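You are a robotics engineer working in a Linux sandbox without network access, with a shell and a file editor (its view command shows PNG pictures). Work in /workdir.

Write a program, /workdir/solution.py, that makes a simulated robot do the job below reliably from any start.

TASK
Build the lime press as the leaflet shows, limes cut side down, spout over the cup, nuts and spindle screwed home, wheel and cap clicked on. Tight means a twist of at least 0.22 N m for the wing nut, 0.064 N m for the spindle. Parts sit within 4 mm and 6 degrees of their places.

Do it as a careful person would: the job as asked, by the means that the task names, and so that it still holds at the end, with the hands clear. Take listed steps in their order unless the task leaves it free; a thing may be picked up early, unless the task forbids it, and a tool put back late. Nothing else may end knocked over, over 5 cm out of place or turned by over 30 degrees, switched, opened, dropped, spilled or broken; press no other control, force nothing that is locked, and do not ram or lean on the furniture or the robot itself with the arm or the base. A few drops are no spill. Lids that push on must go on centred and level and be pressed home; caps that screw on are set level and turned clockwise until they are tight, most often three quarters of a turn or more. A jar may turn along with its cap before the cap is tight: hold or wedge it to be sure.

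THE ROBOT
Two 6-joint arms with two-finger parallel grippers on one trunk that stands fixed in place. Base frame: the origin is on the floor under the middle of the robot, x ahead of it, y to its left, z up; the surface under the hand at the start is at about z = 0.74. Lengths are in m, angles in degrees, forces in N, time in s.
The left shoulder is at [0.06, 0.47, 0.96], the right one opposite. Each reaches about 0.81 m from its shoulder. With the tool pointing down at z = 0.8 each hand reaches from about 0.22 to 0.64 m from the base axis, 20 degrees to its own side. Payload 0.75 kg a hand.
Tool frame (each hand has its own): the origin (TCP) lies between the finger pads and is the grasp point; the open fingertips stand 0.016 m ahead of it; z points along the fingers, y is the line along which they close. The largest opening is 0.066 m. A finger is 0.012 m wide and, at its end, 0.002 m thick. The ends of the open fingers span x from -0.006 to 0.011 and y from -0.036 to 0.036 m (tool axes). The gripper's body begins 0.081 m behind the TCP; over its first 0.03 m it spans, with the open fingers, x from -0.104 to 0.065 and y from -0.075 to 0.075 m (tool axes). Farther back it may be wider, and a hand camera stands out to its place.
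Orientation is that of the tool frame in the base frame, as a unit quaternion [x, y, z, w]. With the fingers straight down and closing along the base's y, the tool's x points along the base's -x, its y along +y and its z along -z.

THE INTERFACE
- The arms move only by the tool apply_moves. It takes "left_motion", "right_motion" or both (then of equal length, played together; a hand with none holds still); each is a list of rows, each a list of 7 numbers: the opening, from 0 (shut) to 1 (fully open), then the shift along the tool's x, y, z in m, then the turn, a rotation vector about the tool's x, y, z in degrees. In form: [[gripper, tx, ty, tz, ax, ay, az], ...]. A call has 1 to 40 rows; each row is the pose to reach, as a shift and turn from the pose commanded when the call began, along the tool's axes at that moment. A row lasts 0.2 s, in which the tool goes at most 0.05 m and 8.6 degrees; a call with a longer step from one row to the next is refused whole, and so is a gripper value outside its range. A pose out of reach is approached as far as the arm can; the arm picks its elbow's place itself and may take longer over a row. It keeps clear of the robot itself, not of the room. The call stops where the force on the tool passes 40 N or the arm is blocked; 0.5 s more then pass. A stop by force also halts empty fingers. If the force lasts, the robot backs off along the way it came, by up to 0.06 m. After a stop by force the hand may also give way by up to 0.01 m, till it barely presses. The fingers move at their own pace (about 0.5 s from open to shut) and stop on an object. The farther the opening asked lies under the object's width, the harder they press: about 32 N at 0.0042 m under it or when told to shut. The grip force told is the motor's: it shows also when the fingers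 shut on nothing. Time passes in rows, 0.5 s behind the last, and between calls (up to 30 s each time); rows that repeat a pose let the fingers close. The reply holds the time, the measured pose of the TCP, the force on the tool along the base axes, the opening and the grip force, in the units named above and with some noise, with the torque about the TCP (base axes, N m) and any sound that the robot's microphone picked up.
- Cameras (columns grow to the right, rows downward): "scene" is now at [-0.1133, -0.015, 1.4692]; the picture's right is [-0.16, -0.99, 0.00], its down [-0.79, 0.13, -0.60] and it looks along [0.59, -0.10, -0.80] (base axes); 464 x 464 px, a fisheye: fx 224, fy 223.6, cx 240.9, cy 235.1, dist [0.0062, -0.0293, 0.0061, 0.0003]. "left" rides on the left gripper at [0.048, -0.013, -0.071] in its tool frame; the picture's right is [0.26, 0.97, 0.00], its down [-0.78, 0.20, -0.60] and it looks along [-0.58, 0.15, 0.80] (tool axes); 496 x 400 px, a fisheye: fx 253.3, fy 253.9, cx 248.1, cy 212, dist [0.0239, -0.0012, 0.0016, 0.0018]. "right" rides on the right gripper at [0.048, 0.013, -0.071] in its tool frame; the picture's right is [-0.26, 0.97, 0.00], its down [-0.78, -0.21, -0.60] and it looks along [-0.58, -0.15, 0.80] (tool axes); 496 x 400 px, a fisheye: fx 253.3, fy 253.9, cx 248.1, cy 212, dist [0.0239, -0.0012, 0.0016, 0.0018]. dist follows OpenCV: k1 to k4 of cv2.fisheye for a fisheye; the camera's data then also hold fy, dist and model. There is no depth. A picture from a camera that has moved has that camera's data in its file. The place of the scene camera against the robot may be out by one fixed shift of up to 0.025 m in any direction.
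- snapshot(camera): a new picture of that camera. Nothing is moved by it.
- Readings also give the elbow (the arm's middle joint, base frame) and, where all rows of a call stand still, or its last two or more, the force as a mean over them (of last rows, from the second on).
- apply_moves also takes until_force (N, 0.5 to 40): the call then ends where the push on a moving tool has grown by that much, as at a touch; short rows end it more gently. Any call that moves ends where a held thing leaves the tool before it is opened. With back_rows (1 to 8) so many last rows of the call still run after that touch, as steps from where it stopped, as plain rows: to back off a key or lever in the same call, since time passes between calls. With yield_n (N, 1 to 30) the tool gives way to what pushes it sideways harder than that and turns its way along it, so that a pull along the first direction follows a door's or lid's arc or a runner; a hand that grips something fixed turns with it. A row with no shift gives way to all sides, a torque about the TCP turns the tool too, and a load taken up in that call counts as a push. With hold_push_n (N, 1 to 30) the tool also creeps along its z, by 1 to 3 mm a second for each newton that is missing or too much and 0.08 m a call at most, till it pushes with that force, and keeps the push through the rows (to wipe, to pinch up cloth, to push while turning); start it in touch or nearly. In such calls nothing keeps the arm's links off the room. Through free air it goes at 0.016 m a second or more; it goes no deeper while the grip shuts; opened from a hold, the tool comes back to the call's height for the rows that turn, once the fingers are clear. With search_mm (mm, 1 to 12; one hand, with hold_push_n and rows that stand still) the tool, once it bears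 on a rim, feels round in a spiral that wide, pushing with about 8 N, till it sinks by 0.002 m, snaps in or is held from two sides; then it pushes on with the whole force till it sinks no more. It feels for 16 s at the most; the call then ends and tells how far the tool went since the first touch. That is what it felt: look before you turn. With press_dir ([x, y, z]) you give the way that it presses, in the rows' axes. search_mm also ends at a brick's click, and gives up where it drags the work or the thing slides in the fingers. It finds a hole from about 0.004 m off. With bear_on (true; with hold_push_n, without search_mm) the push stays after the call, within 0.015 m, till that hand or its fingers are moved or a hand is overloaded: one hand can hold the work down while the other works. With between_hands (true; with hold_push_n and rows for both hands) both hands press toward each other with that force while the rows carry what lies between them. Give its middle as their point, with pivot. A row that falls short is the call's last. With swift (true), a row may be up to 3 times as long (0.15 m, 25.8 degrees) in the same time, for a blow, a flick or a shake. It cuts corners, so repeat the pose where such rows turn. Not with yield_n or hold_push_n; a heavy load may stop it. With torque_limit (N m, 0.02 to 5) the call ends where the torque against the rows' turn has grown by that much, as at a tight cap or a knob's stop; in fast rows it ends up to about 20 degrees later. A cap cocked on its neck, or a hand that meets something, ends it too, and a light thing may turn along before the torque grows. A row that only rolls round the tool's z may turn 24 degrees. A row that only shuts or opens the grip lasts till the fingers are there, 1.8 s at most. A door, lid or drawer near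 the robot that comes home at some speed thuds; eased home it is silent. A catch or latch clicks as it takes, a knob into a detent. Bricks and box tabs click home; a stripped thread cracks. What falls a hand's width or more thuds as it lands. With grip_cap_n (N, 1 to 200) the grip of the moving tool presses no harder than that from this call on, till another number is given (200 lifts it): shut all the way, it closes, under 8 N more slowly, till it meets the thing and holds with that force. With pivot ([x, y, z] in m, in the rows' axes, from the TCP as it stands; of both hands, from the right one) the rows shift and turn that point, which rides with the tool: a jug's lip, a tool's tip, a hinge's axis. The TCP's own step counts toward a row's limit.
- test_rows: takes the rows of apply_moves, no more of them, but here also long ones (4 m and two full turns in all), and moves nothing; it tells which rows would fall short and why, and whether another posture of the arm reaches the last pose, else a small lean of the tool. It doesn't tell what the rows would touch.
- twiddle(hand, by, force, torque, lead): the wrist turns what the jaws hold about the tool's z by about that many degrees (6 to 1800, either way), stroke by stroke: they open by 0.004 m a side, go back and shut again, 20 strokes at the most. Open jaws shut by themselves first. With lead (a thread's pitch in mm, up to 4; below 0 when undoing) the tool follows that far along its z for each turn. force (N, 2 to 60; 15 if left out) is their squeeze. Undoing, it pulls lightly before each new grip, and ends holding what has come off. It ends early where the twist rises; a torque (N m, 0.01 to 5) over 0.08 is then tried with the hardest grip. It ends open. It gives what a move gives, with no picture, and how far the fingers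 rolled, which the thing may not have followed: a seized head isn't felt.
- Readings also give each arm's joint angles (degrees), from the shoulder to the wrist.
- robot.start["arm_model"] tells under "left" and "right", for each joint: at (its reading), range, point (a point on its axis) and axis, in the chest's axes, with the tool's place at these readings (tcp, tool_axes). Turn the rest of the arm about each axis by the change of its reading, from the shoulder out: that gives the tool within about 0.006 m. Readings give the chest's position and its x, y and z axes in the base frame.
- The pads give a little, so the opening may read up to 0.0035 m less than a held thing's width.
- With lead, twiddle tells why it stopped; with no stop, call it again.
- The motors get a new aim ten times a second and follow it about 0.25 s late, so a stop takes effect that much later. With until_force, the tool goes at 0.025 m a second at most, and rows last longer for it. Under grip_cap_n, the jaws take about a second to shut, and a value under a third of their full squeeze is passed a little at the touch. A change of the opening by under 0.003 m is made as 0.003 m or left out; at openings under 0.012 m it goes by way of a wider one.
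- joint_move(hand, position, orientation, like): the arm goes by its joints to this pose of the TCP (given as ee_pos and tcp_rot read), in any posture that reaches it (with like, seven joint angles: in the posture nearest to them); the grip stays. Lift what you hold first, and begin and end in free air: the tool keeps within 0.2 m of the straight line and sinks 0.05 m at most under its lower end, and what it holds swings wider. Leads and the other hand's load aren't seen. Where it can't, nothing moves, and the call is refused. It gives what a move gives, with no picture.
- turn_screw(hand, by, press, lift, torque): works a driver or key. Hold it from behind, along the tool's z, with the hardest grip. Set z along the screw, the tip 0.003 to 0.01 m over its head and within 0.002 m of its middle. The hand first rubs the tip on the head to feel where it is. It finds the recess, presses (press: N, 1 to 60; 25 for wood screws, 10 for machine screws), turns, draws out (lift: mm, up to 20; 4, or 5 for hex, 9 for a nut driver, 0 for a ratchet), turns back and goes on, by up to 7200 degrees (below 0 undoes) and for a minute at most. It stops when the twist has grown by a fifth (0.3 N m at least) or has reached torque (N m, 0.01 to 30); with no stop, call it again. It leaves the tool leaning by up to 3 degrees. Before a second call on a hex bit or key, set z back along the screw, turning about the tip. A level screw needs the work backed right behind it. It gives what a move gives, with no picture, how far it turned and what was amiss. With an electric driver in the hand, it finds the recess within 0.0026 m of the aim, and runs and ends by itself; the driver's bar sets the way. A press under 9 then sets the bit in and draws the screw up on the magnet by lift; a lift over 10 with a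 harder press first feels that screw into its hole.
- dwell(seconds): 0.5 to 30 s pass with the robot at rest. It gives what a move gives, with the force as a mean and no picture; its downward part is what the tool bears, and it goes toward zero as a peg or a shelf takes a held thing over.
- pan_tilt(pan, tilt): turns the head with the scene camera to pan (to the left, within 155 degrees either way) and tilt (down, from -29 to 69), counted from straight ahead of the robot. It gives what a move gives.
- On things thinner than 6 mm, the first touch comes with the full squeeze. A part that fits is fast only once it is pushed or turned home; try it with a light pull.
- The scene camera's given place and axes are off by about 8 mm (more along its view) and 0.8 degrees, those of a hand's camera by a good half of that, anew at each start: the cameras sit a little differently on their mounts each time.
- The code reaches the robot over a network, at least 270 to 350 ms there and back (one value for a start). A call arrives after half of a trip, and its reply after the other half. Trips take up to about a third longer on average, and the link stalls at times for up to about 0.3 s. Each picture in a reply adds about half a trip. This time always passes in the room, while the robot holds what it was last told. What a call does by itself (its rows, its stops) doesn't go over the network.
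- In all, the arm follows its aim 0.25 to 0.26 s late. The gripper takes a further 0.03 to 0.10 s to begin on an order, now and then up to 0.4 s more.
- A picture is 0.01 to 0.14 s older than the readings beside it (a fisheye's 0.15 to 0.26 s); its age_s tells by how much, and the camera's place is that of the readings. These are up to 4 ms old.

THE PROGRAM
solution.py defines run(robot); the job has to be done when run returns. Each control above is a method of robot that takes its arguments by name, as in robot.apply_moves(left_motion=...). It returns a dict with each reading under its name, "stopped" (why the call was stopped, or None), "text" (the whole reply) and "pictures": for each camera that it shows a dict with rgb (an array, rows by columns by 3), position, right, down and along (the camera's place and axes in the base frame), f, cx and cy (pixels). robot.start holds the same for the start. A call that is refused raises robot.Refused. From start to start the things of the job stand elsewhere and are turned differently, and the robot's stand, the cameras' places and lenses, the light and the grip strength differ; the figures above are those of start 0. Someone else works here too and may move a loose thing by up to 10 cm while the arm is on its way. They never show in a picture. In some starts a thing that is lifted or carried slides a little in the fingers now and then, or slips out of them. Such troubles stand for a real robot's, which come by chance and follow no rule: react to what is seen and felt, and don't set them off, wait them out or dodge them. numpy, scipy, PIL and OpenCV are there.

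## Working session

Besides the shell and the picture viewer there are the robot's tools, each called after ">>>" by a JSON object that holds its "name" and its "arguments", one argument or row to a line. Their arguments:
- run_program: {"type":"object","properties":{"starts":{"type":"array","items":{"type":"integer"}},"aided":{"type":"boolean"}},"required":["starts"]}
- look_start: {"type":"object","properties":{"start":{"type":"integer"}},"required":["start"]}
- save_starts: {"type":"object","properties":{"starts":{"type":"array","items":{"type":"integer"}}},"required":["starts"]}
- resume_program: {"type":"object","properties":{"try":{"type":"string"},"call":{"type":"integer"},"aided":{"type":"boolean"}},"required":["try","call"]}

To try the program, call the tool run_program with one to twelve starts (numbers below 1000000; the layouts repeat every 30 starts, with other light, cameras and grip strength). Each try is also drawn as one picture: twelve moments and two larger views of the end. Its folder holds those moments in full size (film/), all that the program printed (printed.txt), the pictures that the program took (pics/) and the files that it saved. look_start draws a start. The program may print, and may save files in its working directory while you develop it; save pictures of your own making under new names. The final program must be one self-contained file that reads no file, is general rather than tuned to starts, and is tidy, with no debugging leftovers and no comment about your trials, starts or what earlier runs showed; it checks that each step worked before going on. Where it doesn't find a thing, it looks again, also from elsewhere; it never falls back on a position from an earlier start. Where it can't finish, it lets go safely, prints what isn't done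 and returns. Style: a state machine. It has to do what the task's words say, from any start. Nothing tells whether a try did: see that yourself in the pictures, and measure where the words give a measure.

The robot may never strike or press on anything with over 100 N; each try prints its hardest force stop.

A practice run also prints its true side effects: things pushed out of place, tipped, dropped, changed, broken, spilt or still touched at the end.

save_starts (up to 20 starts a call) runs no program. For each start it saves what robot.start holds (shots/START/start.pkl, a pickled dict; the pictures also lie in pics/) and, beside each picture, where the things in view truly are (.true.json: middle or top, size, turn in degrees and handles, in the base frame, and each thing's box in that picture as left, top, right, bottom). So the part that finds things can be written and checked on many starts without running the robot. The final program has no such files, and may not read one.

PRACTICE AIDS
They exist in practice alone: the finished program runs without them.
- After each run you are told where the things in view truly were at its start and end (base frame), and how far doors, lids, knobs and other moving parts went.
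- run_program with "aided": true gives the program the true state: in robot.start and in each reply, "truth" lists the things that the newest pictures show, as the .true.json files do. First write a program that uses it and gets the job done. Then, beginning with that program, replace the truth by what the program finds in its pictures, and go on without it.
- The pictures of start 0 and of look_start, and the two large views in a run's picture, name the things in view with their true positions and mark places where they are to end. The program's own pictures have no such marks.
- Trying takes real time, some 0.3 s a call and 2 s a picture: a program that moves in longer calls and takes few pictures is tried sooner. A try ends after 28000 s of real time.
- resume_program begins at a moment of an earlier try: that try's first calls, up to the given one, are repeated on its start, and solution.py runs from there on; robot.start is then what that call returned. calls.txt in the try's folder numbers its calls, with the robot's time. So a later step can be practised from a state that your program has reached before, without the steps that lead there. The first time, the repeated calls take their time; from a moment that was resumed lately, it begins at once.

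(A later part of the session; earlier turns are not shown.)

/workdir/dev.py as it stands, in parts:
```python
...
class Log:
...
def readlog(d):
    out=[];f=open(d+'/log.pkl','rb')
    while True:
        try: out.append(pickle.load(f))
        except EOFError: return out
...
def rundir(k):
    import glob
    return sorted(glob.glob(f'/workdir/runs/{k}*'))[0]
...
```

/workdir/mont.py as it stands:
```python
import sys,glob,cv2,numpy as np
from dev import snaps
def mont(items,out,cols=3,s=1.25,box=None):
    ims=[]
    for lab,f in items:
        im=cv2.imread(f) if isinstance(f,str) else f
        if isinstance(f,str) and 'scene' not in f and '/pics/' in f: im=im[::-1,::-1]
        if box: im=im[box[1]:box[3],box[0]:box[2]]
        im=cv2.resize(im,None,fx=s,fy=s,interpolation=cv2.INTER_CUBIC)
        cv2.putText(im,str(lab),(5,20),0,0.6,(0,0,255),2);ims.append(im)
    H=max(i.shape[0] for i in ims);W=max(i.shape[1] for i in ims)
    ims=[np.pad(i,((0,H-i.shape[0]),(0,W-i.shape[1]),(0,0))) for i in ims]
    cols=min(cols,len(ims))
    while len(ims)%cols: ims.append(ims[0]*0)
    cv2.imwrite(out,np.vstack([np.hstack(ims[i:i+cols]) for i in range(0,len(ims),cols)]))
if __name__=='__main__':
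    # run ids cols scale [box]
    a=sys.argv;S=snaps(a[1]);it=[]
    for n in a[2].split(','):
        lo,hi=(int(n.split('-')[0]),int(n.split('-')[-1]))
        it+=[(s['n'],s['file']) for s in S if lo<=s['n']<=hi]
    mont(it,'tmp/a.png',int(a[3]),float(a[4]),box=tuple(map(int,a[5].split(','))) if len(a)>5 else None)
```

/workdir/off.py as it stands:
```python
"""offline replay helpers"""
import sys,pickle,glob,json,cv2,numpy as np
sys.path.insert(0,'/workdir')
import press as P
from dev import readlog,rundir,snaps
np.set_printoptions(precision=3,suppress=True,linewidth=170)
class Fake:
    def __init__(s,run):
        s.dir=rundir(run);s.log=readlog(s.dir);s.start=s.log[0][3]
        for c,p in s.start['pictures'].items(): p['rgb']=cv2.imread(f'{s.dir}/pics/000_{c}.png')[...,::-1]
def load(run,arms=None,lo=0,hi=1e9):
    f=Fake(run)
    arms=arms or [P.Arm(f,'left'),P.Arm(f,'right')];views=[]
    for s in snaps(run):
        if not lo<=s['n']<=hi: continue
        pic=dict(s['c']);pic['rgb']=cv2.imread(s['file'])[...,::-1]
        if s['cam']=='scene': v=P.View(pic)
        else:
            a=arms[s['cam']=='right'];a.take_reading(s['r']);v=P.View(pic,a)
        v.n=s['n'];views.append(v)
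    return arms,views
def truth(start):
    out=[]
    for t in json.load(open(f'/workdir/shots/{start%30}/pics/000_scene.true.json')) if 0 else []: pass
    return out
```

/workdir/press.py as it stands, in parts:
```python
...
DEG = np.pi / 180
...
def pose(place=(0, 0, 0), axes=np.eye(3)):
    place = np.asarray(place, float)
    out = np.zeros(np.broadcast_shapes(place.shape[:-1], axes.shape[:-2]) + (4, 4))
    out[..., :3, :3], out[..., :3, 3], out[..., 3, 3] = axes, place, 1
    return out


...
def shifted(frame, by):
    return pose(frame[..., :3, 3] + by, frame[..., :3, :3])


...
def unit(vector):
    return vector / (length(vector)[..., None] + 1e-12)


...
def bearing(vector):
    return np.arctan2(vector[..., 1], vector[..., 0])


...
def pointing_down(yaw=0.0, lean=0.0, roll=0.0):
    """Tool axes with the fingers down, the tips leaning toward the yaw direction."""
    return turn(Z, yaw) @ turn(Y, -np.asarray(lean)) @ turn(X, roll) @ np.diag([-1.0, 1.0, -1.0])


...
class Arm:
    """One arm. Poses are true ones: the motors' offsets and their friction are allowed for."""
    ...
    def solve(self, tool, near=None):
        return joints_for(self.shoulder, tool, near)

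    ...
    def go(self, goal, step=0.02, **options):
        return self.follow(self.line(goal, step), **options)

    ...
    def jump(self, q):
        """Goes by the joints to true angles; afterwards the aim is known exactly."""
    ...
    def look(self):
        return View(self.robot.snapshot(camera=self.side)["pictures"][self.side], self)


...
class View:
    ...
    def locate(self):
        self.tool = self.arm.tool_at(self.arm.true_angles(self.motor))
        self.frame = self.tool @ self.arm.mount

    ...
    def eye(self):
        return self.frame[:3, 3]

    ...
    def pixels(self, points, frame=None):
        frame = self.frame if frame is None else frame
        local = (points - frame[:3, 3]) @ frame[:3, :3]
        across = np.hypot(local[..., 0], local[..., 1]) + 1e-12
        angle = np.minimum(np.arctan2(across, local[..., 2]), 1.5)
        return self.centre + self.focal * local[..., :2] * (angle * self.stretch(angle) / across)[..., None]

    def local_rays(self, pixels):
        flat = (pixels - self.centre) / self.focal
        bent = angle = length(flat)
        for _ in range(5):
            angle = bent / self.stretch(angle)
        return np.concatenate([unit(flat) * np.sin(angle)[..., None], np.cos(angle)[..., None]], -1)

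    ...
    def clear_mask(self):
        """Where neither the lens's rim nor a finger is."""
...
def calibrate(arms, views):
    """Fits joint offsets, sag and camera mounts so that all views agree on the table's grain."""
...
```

View /workdir/tmp/a.png

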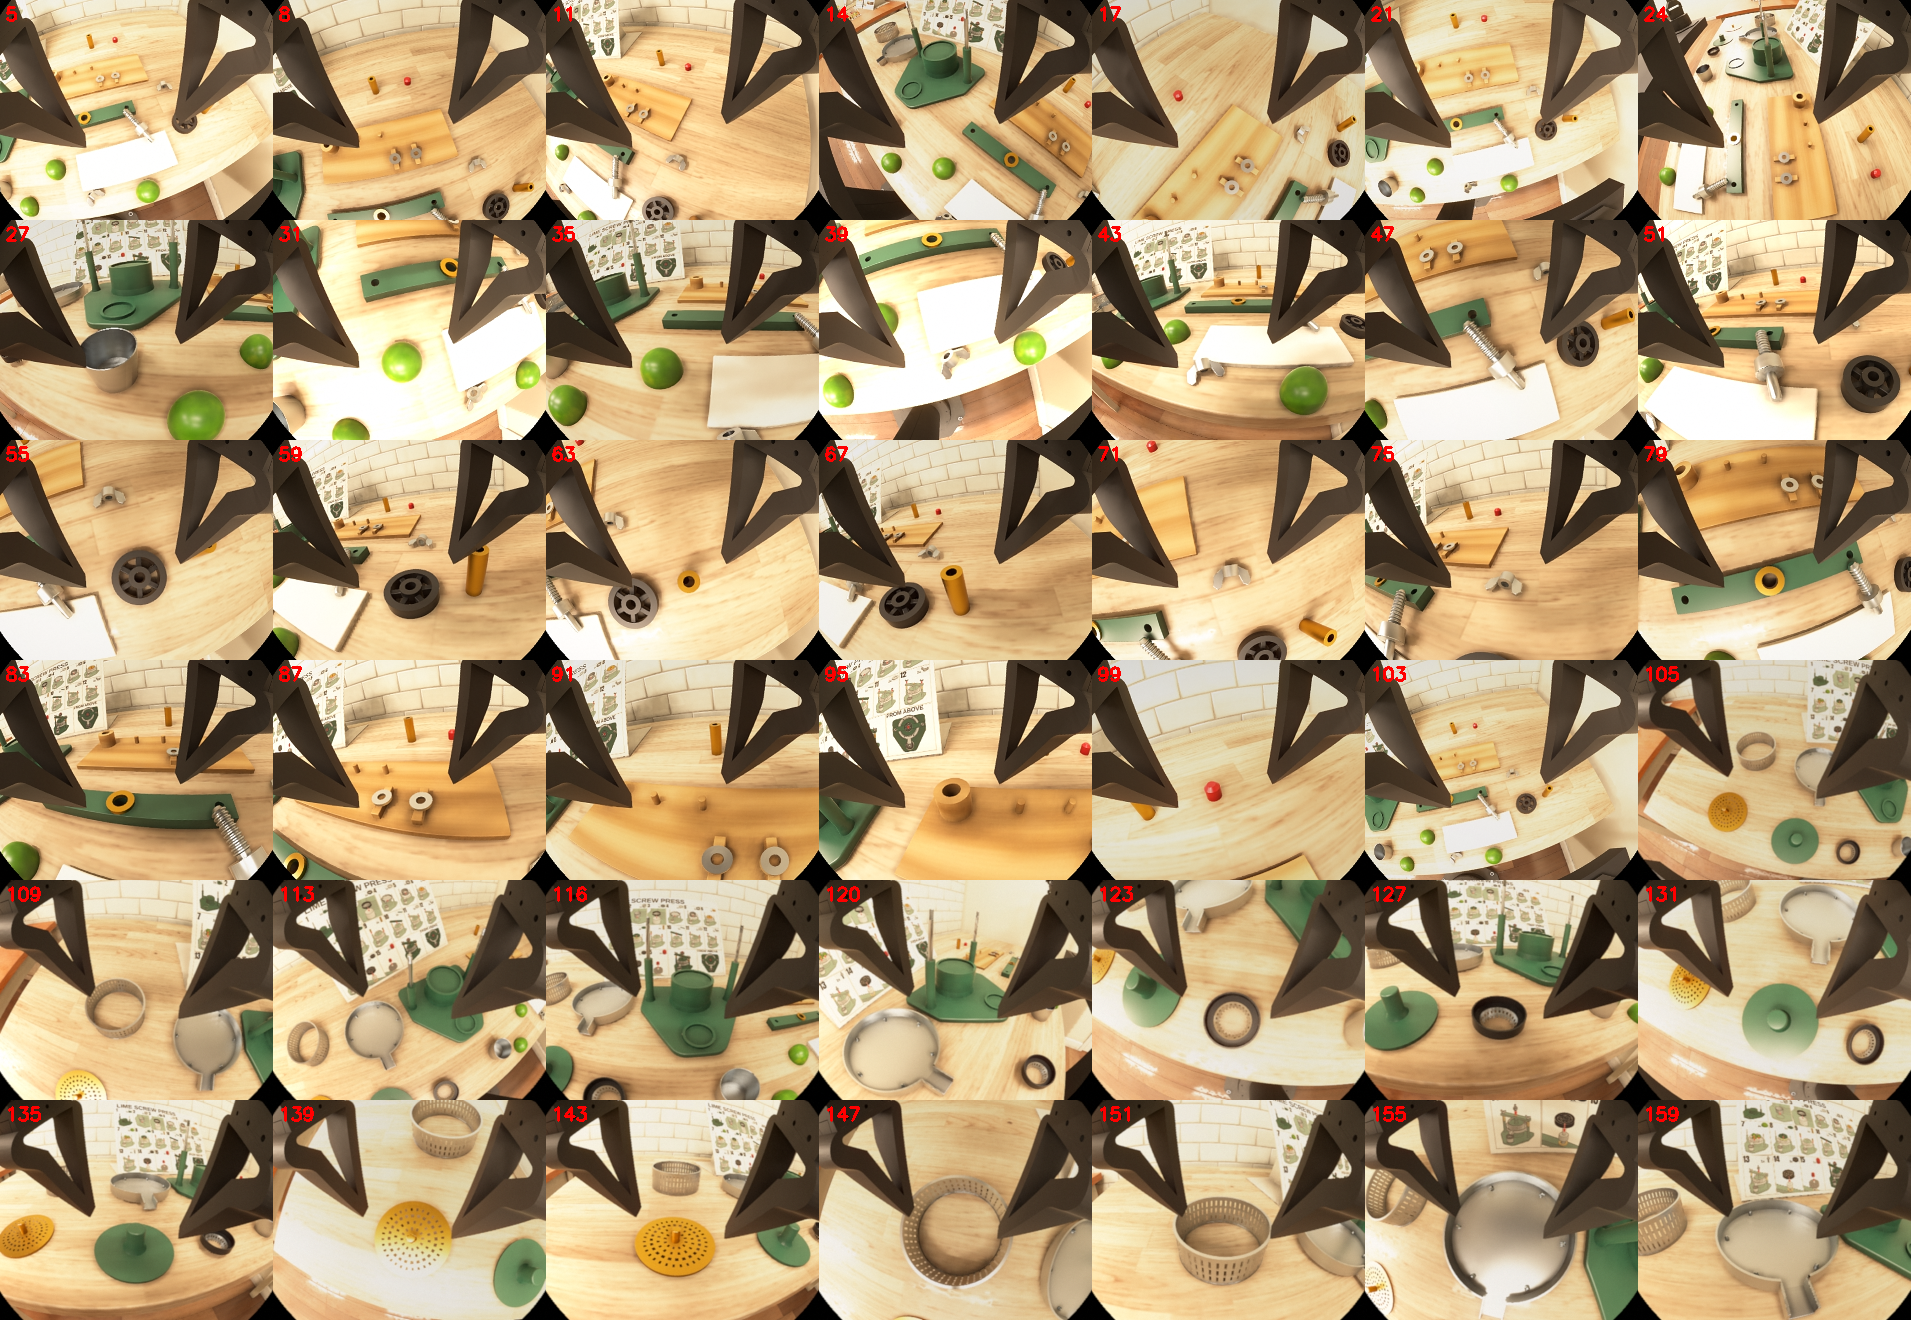

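```bash
cd /workdir && cat >> off.py <<'EOF'
import os
def calibrated(run,extra=None,hi=40):
    """arms and views of a survey run, calibration cached"""
    arms,views=load(run,hi=hi);f=f'/workdir/tmp/cal_{os.path.basename(rundir(run))}.pkl'
    if not os.path.exists(f):
        P.calibrate(arms,views);pickle.dump(([(a.offset,a.sag,a.mount) for a in arms],[v.frame for v in views]),open(f,'wb'))
    c,fr=pickle.load(open(f,'rb'))
    for a,(o,s,m) in zip(arms,c): a.offset,a.sag,a.mount=o,s,m
    for v,k in zip(views,fr): v.locate();v.frame=k
    return arms,views
def rect(v,o,ex,ey,w,h,s):
    """picture laid on the plane through o (centre), ex to the right, ey up; w,h in mm; s px/mm"""
    gx=(np.arange(int(w*s))+.5)/s-w/2;gy=h/2-(np.arange(int(h*s))+.5)/s
    pts=np.array(o)+(gx[None,:,None]*np.array(ex)+gy[:,None,None]*np.array(ey))*1e-3
    return cv2.remap(np.ascontiguousarray(v.rgb[...,::-1]),v.pixels(pts).astype(np.float32),None,cv2.INTER_CUBIC)
def tile(ims,cols,out='/workdir/tmp/a.png'):
    H=max(i.shape[0] for i in ims);W=max(i.shape[1] for i in ims)
    ims=[np.pad(i,((0,H-i.shape[0]+2),(0,W-i.shape[1]+2),(0,0))) for i in ims];cols=min(cols,len(ims))
    while len(ims)%cols: ims.append(ims[0]*0)
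    cv2.imwrite(out,np.vstack([np.hstack(ims[i:i+cols]) for i in range(0,len(ims),cols)]))
def label(im,t): cv2.putText(im,str(t),(4,16),0,0.5,(0,0,255),1,cv2.LINE_AA);return im
def things(start):
    seen={}
    for f in glob.glob(f'/workdir/shots/{start%30}/pics/*.true.json'):
        for t in json.load(open(f))['things']: seen[(t['name'],tuple(t['centre']))]=t
    return list(seen.values())
def tri(pairs):
    A=np.zeros((3,3));b=np.zeros(3)
    for v,uv in pairs:
        r=v.frame[:3,:3]@v.local_rays(np.array(uv,float));M=np.eye(3)-np.outer(r,r);A+=M;b+=M@v.eye
    return np.linalg.solve(A,b)
EOF
python3 - <<'EOF'
from off import *
arms,views=calibrated('007_start0')
ims=[]
for v in views:
    ims.append(label(rect(v,(0.42,0.0,0.74),(0,-1,0),(1,0,0),1300,560,0.7),v.n))
m=np.array([rect(v,(0.42,0.0,0.74),(0,-1,0),(1,0,0),1300,560,1.4) for v in views]).astype(float)
W=[]
for v in views:
    import copy
    u=copy.copy(v);u.rgb=np.repeat(v.clear_mask()[...,None]*255,3,2)
    w=rect(u,(0.42,0.0,0.74),(0,-1,0),(1,0,0),1300,560,1.4)[...,0]>250
    gx=(np.arange(w.shape[1])+.5)/1.4-650;gy=280-(np.arange(w.shape[0])+.5)/1.4
    d=np.hypot(0.42+gy[:,None]*1e-3-v.eye[0],-gx[None]*1e-3-v.eye[1])/(v.eye[2]-.74)
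    W.append(w/(0.1+d)**6)
W=np.array(W)[...,None]+1e-12
cv2.imwrite('tmp/a.png',(m*W).sum(0)/W.sum(0))
EOF
```

```text
[ WARN:0@29.284] global loadsave.cpp:1063 imwrite_ Unsupported depth image for selected encoder is fallbacked to CV_8U.
```

View /workdir/tmp/a.png

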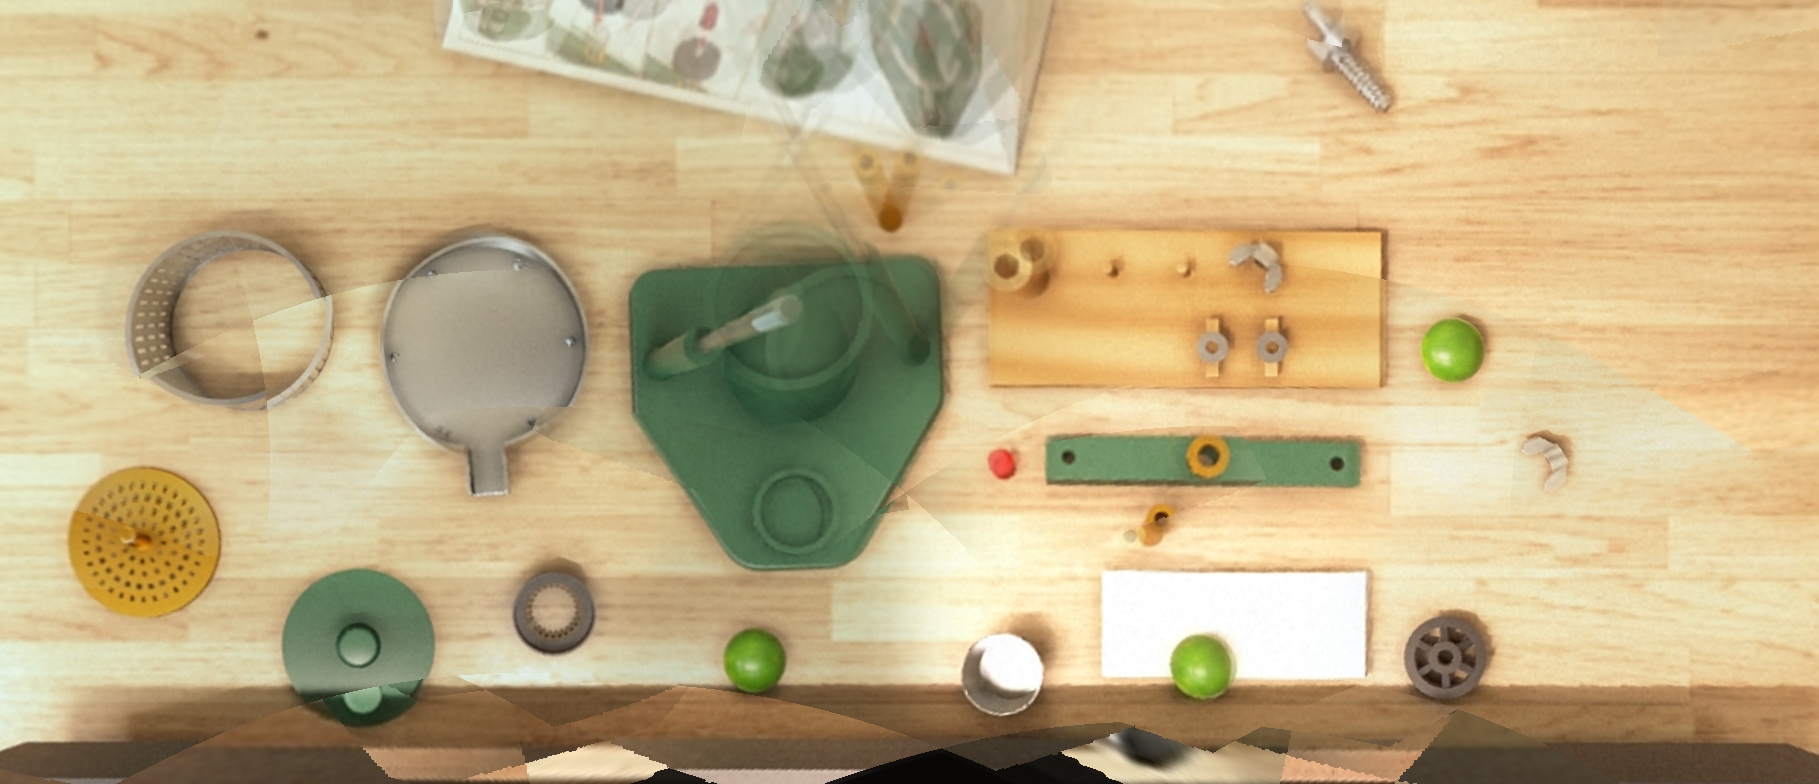

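```bash
cd /workdir && cat > exp/common.py <<'EOF'
from dev import Log
import time,pickle,os
np.set_printoptions(precision=2,suppress=True,linewidth=170)
def begin(robot,cal):
    robot=Log(robot);arms=[Arm(robot,'left'),Arm(robot,'right')]
    for a,(o,s,m) in zip(arms,pickle.load(open(f'/workdir/tmp/cal_{cal}.pkl','rb'))[0]): a.offset,a.sag,a.mount=o,s,m
    return robot,arms
def aimed(arm,target,dist,yaw,lean,roll=0,ray=(-0.3,0.0,0.95)):
    R=pointing_down(yaw*DEG,lean*DEG,roll*DEG)
    return pose(np.array(target)-R@(unit(np.array(ray))*dist+arm.mount[:3,3]),R)
def over(arm,goal,z=1.02,**kw):
    t=arm.tool
    if t[2,3]<z: arm.go(shifted(t,Z*(z-t[2,3])),0.04,rest=0)
    arm.go(shifted(goal,Z*max(0,z-goal[2,3])),0.04,rest=0)
    return arm.go(goal,0.03,rest=3,**kw)
EOF
cat > build.py <<'EOF'
import glob,sys
src=''.join(open(f).read() for f in sorted(glob.glob('/workdir/src/*.py')))
open('/workdir/press.py','w').write(src)
if len(sys.argv)>1:
    if sys.argv[1]=='final': open('/workdir/solution.py','w').write(src)
    else: open('/workdir/solution.py','w').write(src+'\n\nimport sys; sys.path.insert(0,"/workdir")\n'+open('/workdir/exp/common.py').read()+open(sys.argv[1]).read())
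EOF
cat > exp/close0.py <<'EOF'
def run(robot):
    robot,(L,R)=begin(robot,'007_start0')
    for arm in (L,R): arm.jump(arm.solve(pose((0.3,0.4*arm.sign,1.03),pointing_down())))
    def shot(arm,name,goal,z=1.0):
        try:
            st=over(arm,goal,z);arm.look();print(robot.n,name,st or '',end='; ')
        except Failed as e: print(name,'X',end='; ')
    for y in (0.27,0.17,0.07):
        x=0.62+(y-0.13)*0.22
        shot(L,'leaf',pose((x-0.03,y,0.955),pointing_down(-15*DEG,38*DEG)),1.02)
    shot(L,'leaf',pose((0.58,0.27,0.86),pointing_down(-10*DEG,55*DEG)),1.02)
    # left post
    shot(L,'post',aimed(L,(0.44,0.18,0.925),0.125,-80,60),1.03)
    shot(L,'post',aimed(L,(0.44,0.18,0.88),0.125,-80,60),0.9)
    shot(L,'post',aimed(L,(0.44,0.18,0.935),0.125,-40,20),1.03)
    shot(L,'ped',aimed(L,(0.44,0.085,0.80),0.22,-30,15),1.03)
    shot(L,'pan',aimed(L,(0.38,0.30,0.76),0.14,-10,30),0.9)
    shot(L,'pan',aimed(L,(0.45,0.30,0.75),0.15,-90,0),0.9)
    shot(L,'strainer',aimed(L,(0.262,0.252,0.75),0.125,-40,0),0.9)
    shot(L,'strainer',aimed(L,(0.262,0.252,0.75),0.125,-50,35),0.9)
    shot(L,'sieve',aimed(L,(0.311,0.543,0.755),0.125,10,10),0.9)
    over(L,pose((0.3,0.4,1.03),pointing_down()))
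    for y in (0.0,-0.06):
        x=0.62+(y-0.13)*0.22
        shot(R,'leaf',pose((x-0.03,y,0.965),pointing_down(15*DEG,38*DEG)),1.02)
    shot(R,'leaf',pose((0.56,-0.09,0.87),pointing_down(35*DEG,50*DEG)),1.02)
    shot(R,'post',aimed(R,(0.445,-0.01,0.925),0.125,70,60),1.03)
    shot(R,'post',aimed(R,(0.445,-0.01,0.88),0.125,70,60),0.9)
    for name,t in dict(spindle=(0.655,-0.31,0.75),nut=(0.369,-0.455,0.748),nut2=(0.508,-0.25,0.755),wheel=(0.23,-0.385,0.75),bush=(0.365,-0.211,0.755),sleeve=(0.316,-0.175,0.78),washer=(0.447,-0.24,0.757)).items():
        b=np.degrees(bearing(np.array(t)-R.shoulder))
        for yaw,lean in ((b,12 if name=='spindle' else 0),(b+70,10),(b-60,20)):
            shot(R,name,aimed(R,t,0.12,yaw,lean),0.9)
    shot(R,'cap',aimed(R,(0.363,-0.066,0.75),0.125,80,25),0.9)
    over(R,pose((0.3,-0.4,1.03),pointing_down()))
EOF
python3 build.py exp/close0.py
```

```text
(no output)
```

>>> {"name": "run_program", "arguments": {
  "starts": [0]
}}

```text
start 0: the program crashed; ended at 76 s after 48 calls; force stops 0; side effects: none; picture: runs/008_start0/film.png
truly, at the start (base frame, m): screw press base middle [0.397, 0.083, 0.837], turned -88.0 degrees; juice cup middle [0.22, -0.076, 0.76], turned 32.0 degrees; pip strainer middle [0.262, 0.252, 0.751], turned -103.0 degrees; juice pan middle [0.433, 0.302, 0.754], turned -85.0 degrees; slotted press ring middle [0.464, 0.468, 0.765], turned 86.0 degrees; brass sieve middle [0.311, 0.543, 0.752], turned -69.0 degrees; lime half middle [0.226, 0.108, 0.753], turned 24.0 degrees; lime half middle [0.223, -0.21, 0.761], turned 65.0 degrees; lime half middle [0.446, -0.39, 0.753], turned 23.0 degrees; press plate middle [0.237, 0.391, 0.759], turned -97.0 degrees; crossbar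 middle [0.365, -0.211, 0.75], turned -90.0 degrees; brass sleeve middle [0.54, 0.011, 0.765], turned 100.0 degrees; washer middle [0.447, -0.22, 0.757], turned -90.0 degrees; brass sleeve middle [0.316, -0.175, 0.765], turned 30.0 degrees; washer middle [0.447, -0.26, 0.757], turned -90.0 degrees; wing nut middle [0.369, -0.455, 0.748], turned -150.0 degrees
truly, at the end (base frame, m): screw press base middle [0.397, 0.083, 0.837], turned -88.0 degrees; juice cup middle [0.22, -0.076, 0.76], turned 32.0 degrees; pip strainer middle [0.262, 0.252, 0.751], turned -103.0 degrees; juice pan middle [0.433, 0.302, 0.754], turned -85.0 degrees; slotted press ring middle [0.464, 0.468, 0.765], turned 86.0 degrees; brass sieve middle [0.311, 0.543, 0.752], turned -69.0 degrees; lime half middle [0.226, 0.108, 0.753], turned 24.0 degrees; lime half middle [0.223, -0.21, 0.761], turned 65.0 degrees; lime half middle [0.446, -0.39, 0.753], turned 23.0 degrees; press plate middle [0.237, 0.391, 0.759], turned -97.0 degrees; crossbar middle [0.365, -0.211, 0.75], turned -90.0 degrees; brass sleeve middle [0.316, -0.175, 0.765], turned 30.0 degrees; wing nut middle [0.369, -0.455, 0.748], turned -150.0 degrees; wing nut middle [0.503, -0.251, 0.756], turned -127.0 degrees; spindle middle [0.646, -0.313, 0.753], turned -89.0 degrees; hand wheel middle [0.229, -0.385, 0.748], turned 62.0 degrees
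5 leaf ; 9 leaf ; 13 leaf ; 17 leaf ; 21 post ; 24 post ; 28 post ; 32 ped ; 35 pan ; 39 pan ; 43 strainer ; 47 strainer ; Traceback (most recent call last):
  File "<frozen runpy>", line 203, in _run_module_as_main
  File "<frozen runpy>", line 88, in _run_code
  File "solution.py", line 568, in run
    shot(L,'sieve',aimed(L,(0.311,0.543,0.755),0.125,10,10),0.9)
    ~~~~^^^^^^^^^^^^^^^^^^^^^^^^^^^^^^^^^^^^^^^^^^^^^^^^^^^^^^^^
  File "solution.py", line 553, in shot
    st=over(arm,goal,z);arm.look();print(robot.n,name,st or '',end='; ')
  File "solution.py", line 545, in over
    if t[2,3]<z: arm.go(shifted(t,Z*(z-t[2,3])),0.04,rest=0)
                 ~~~~~~^^^^^^^^^^^^^^^^^^^^^^^^^^^^^^^^^^^^^
  File "solution.py", line 296, in go
    return self.follow(self.line(goal, step), **options)
           ~~~~~~~~~~~^^^^^^^^^^^^^^^^^^^^^^^^^^^^^^^^^^
  File "solution.py", line 272, in follow
    stopped = self.send(aims + aims[-1:] * rest, **options)
  File "solution.py", line 238, in send
    self.take_reading(self.robot.apply_moves(**{f"{self.side}_motion": rows}, **options))
                      ~~~~~~~~~~~~~~~~~~~~~~^^^^^^^^^^^^^^^^^^^^^^^^^^^^^^^^^^^^^^^^^^^^
  File "/workdir/dev.py", line 47, in f
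    r=getattr(s.r,name)(**kw);s.put(name,kw,r);return r
    return self._answer()
           ~~~~~~~~~~~~^^
Refused: row 1 steps farther than a row can; nothing moved
```

```bash
cd /workdir && python3 - <<'EOF'
from off import *
L=readlog(rundir('008'))
for n,name,kw,r in L[-6:]:
    print(n,name,np.array(kw.get('left_motion',[]))[[0,-1]] if 'left_motion' in kw else '',r.get('left_ee_pos'),r.get('left_joint angles'),r.get('stopped'))
print(L[-2][3]['text'][:600])
EOF
tail -3 runs/008_start0/calls.txt | cut -c1-400; python3 mont.py 008 5-17 2 1.8
```

```text
42 apply_moves [[ 1.     0.002  0.002  0.032 -0.354  1.294 -0.296]
 [ 1.     0.003  0.008  0.106 -0.964  1.268 -0.893]] [0.2765, 0.2543, 0.8013] [43.5, 12.8, 0.0, 129.7, 3.4, 37.9, 5.8] None
43 snapshot  None None None
44 apply_moves [[ 1.    -0.004 -0.003 -0.043  0.362 -1.077  0.299]
 [ 1.    -0.001 -0.006 -0.11   0.77  -1.052  0.832]] [0.2717, 0.2554, 0.9018] [43.7, -1.7, 0.0, 124.0, 2.9, 58.6, 6.9] None
45 apply_moves [[  1.      0.004   0.001   0.003   0.65   -4.678   1.814]
 [  1.      0.027   0.01    0.004   3.686 -35.052  10.766]] [0.2579, 0.2733, 0.9024] [40.4, -23.3, 0.0, 153.5, 22.6, 16.2, -25.5] None
46 apply_moves [[ 1.     0.02   0.003  0.025 -0.257  1.359 -0.227]
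 [ 1.     0.062  0.011  0.085 -1.675  0.251 -0.039]] [0.2621, 0.2781, 0.8475] [39.2, -10.0, 0.0, 158.2, 115.5, 6.7, -120.7] None
47 snapshot  None None None
clock: 75.4
left_ee_pos: [0.2621, 0.2781, 0.8475]
left_tcp_rot: [0.373, 0.877, -0.135, 0.27]
left_contact_force: [-0.4, -2.5, 0.4]
left_moment: [0.17, -0.02, 0.07]
left_opening: 0.066
left_grip_force: 0.0
left_joint angles: [39.2, -10.0, 0.0, 158.2, 115.5, 6.7, -120.7]
left_elbow: [0.0651, 0.4659, 1.266]
left hand out of reach, approached as far as the arm can: row 3 (row 3: the arm can't take that pose from this posture; short by 0.02 m and 1.0 degrees)
right_ee_pos: [0.2986, -0.4057, 1.0277]
right_tcp_rot: [-0.001, 1.0, -0.019, 0.007]
right_contact_force: [0.4, -0.4, -0.2]
right_moment: [0.0
45 73.6 s apply_moves
46 75.4 s apply_moves
47 75.7 s snapshot
```

View /workdir/tmp/a.png

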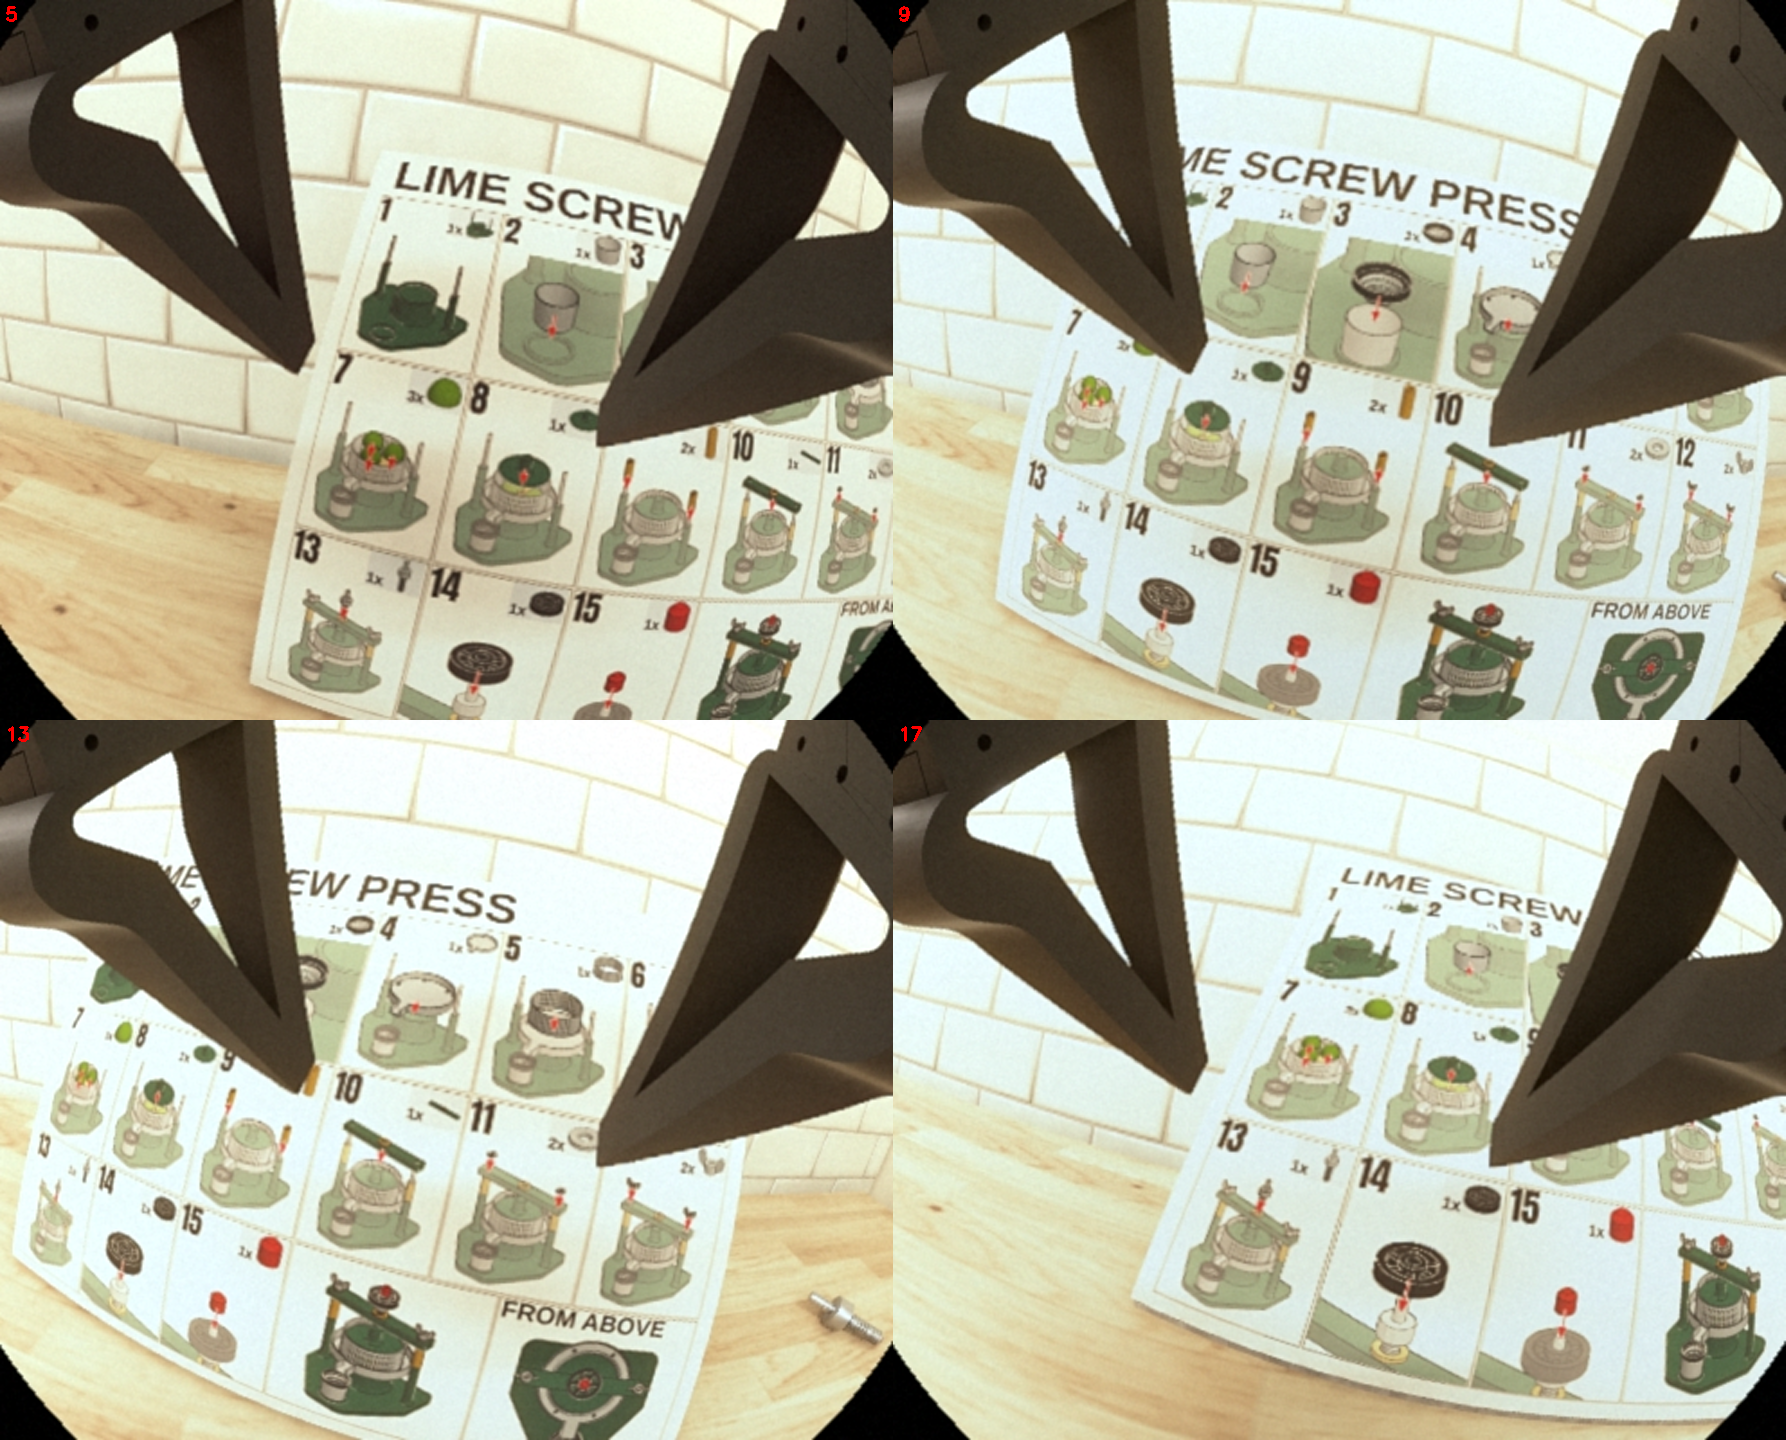

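```bash
cd /workdir && python3 - <<'EOF'
from off import *
arms,_=calibrated('007_start0');_,V=load('008',arms);V={v.n:v for v in V}
def crop(n,x,y,w,h,s):
    im=np.ascontiguousarray(V[n].rgb[::-1,::-1,::-1][y-h//2:y+h//2,x-w//2:x+w//2]);return cv2.resize(im,None,fx=s,fy=s,interpolation=cv2.INTER_LANCZOS4)
tile([crop(5,208,262,90,100,6),crop(17,235,200,90,100,6),crop(9,113,228,90,100,6),crop(5,290,278,90,100,6),crop(13,215,352,90,90,6),crop(13,328,360,90,76,6)],3)
EOF
cp tmp/a.png tmp/b.png; python3 mont.py 008 21-47 4 0.95
```

```text
(no output)
```

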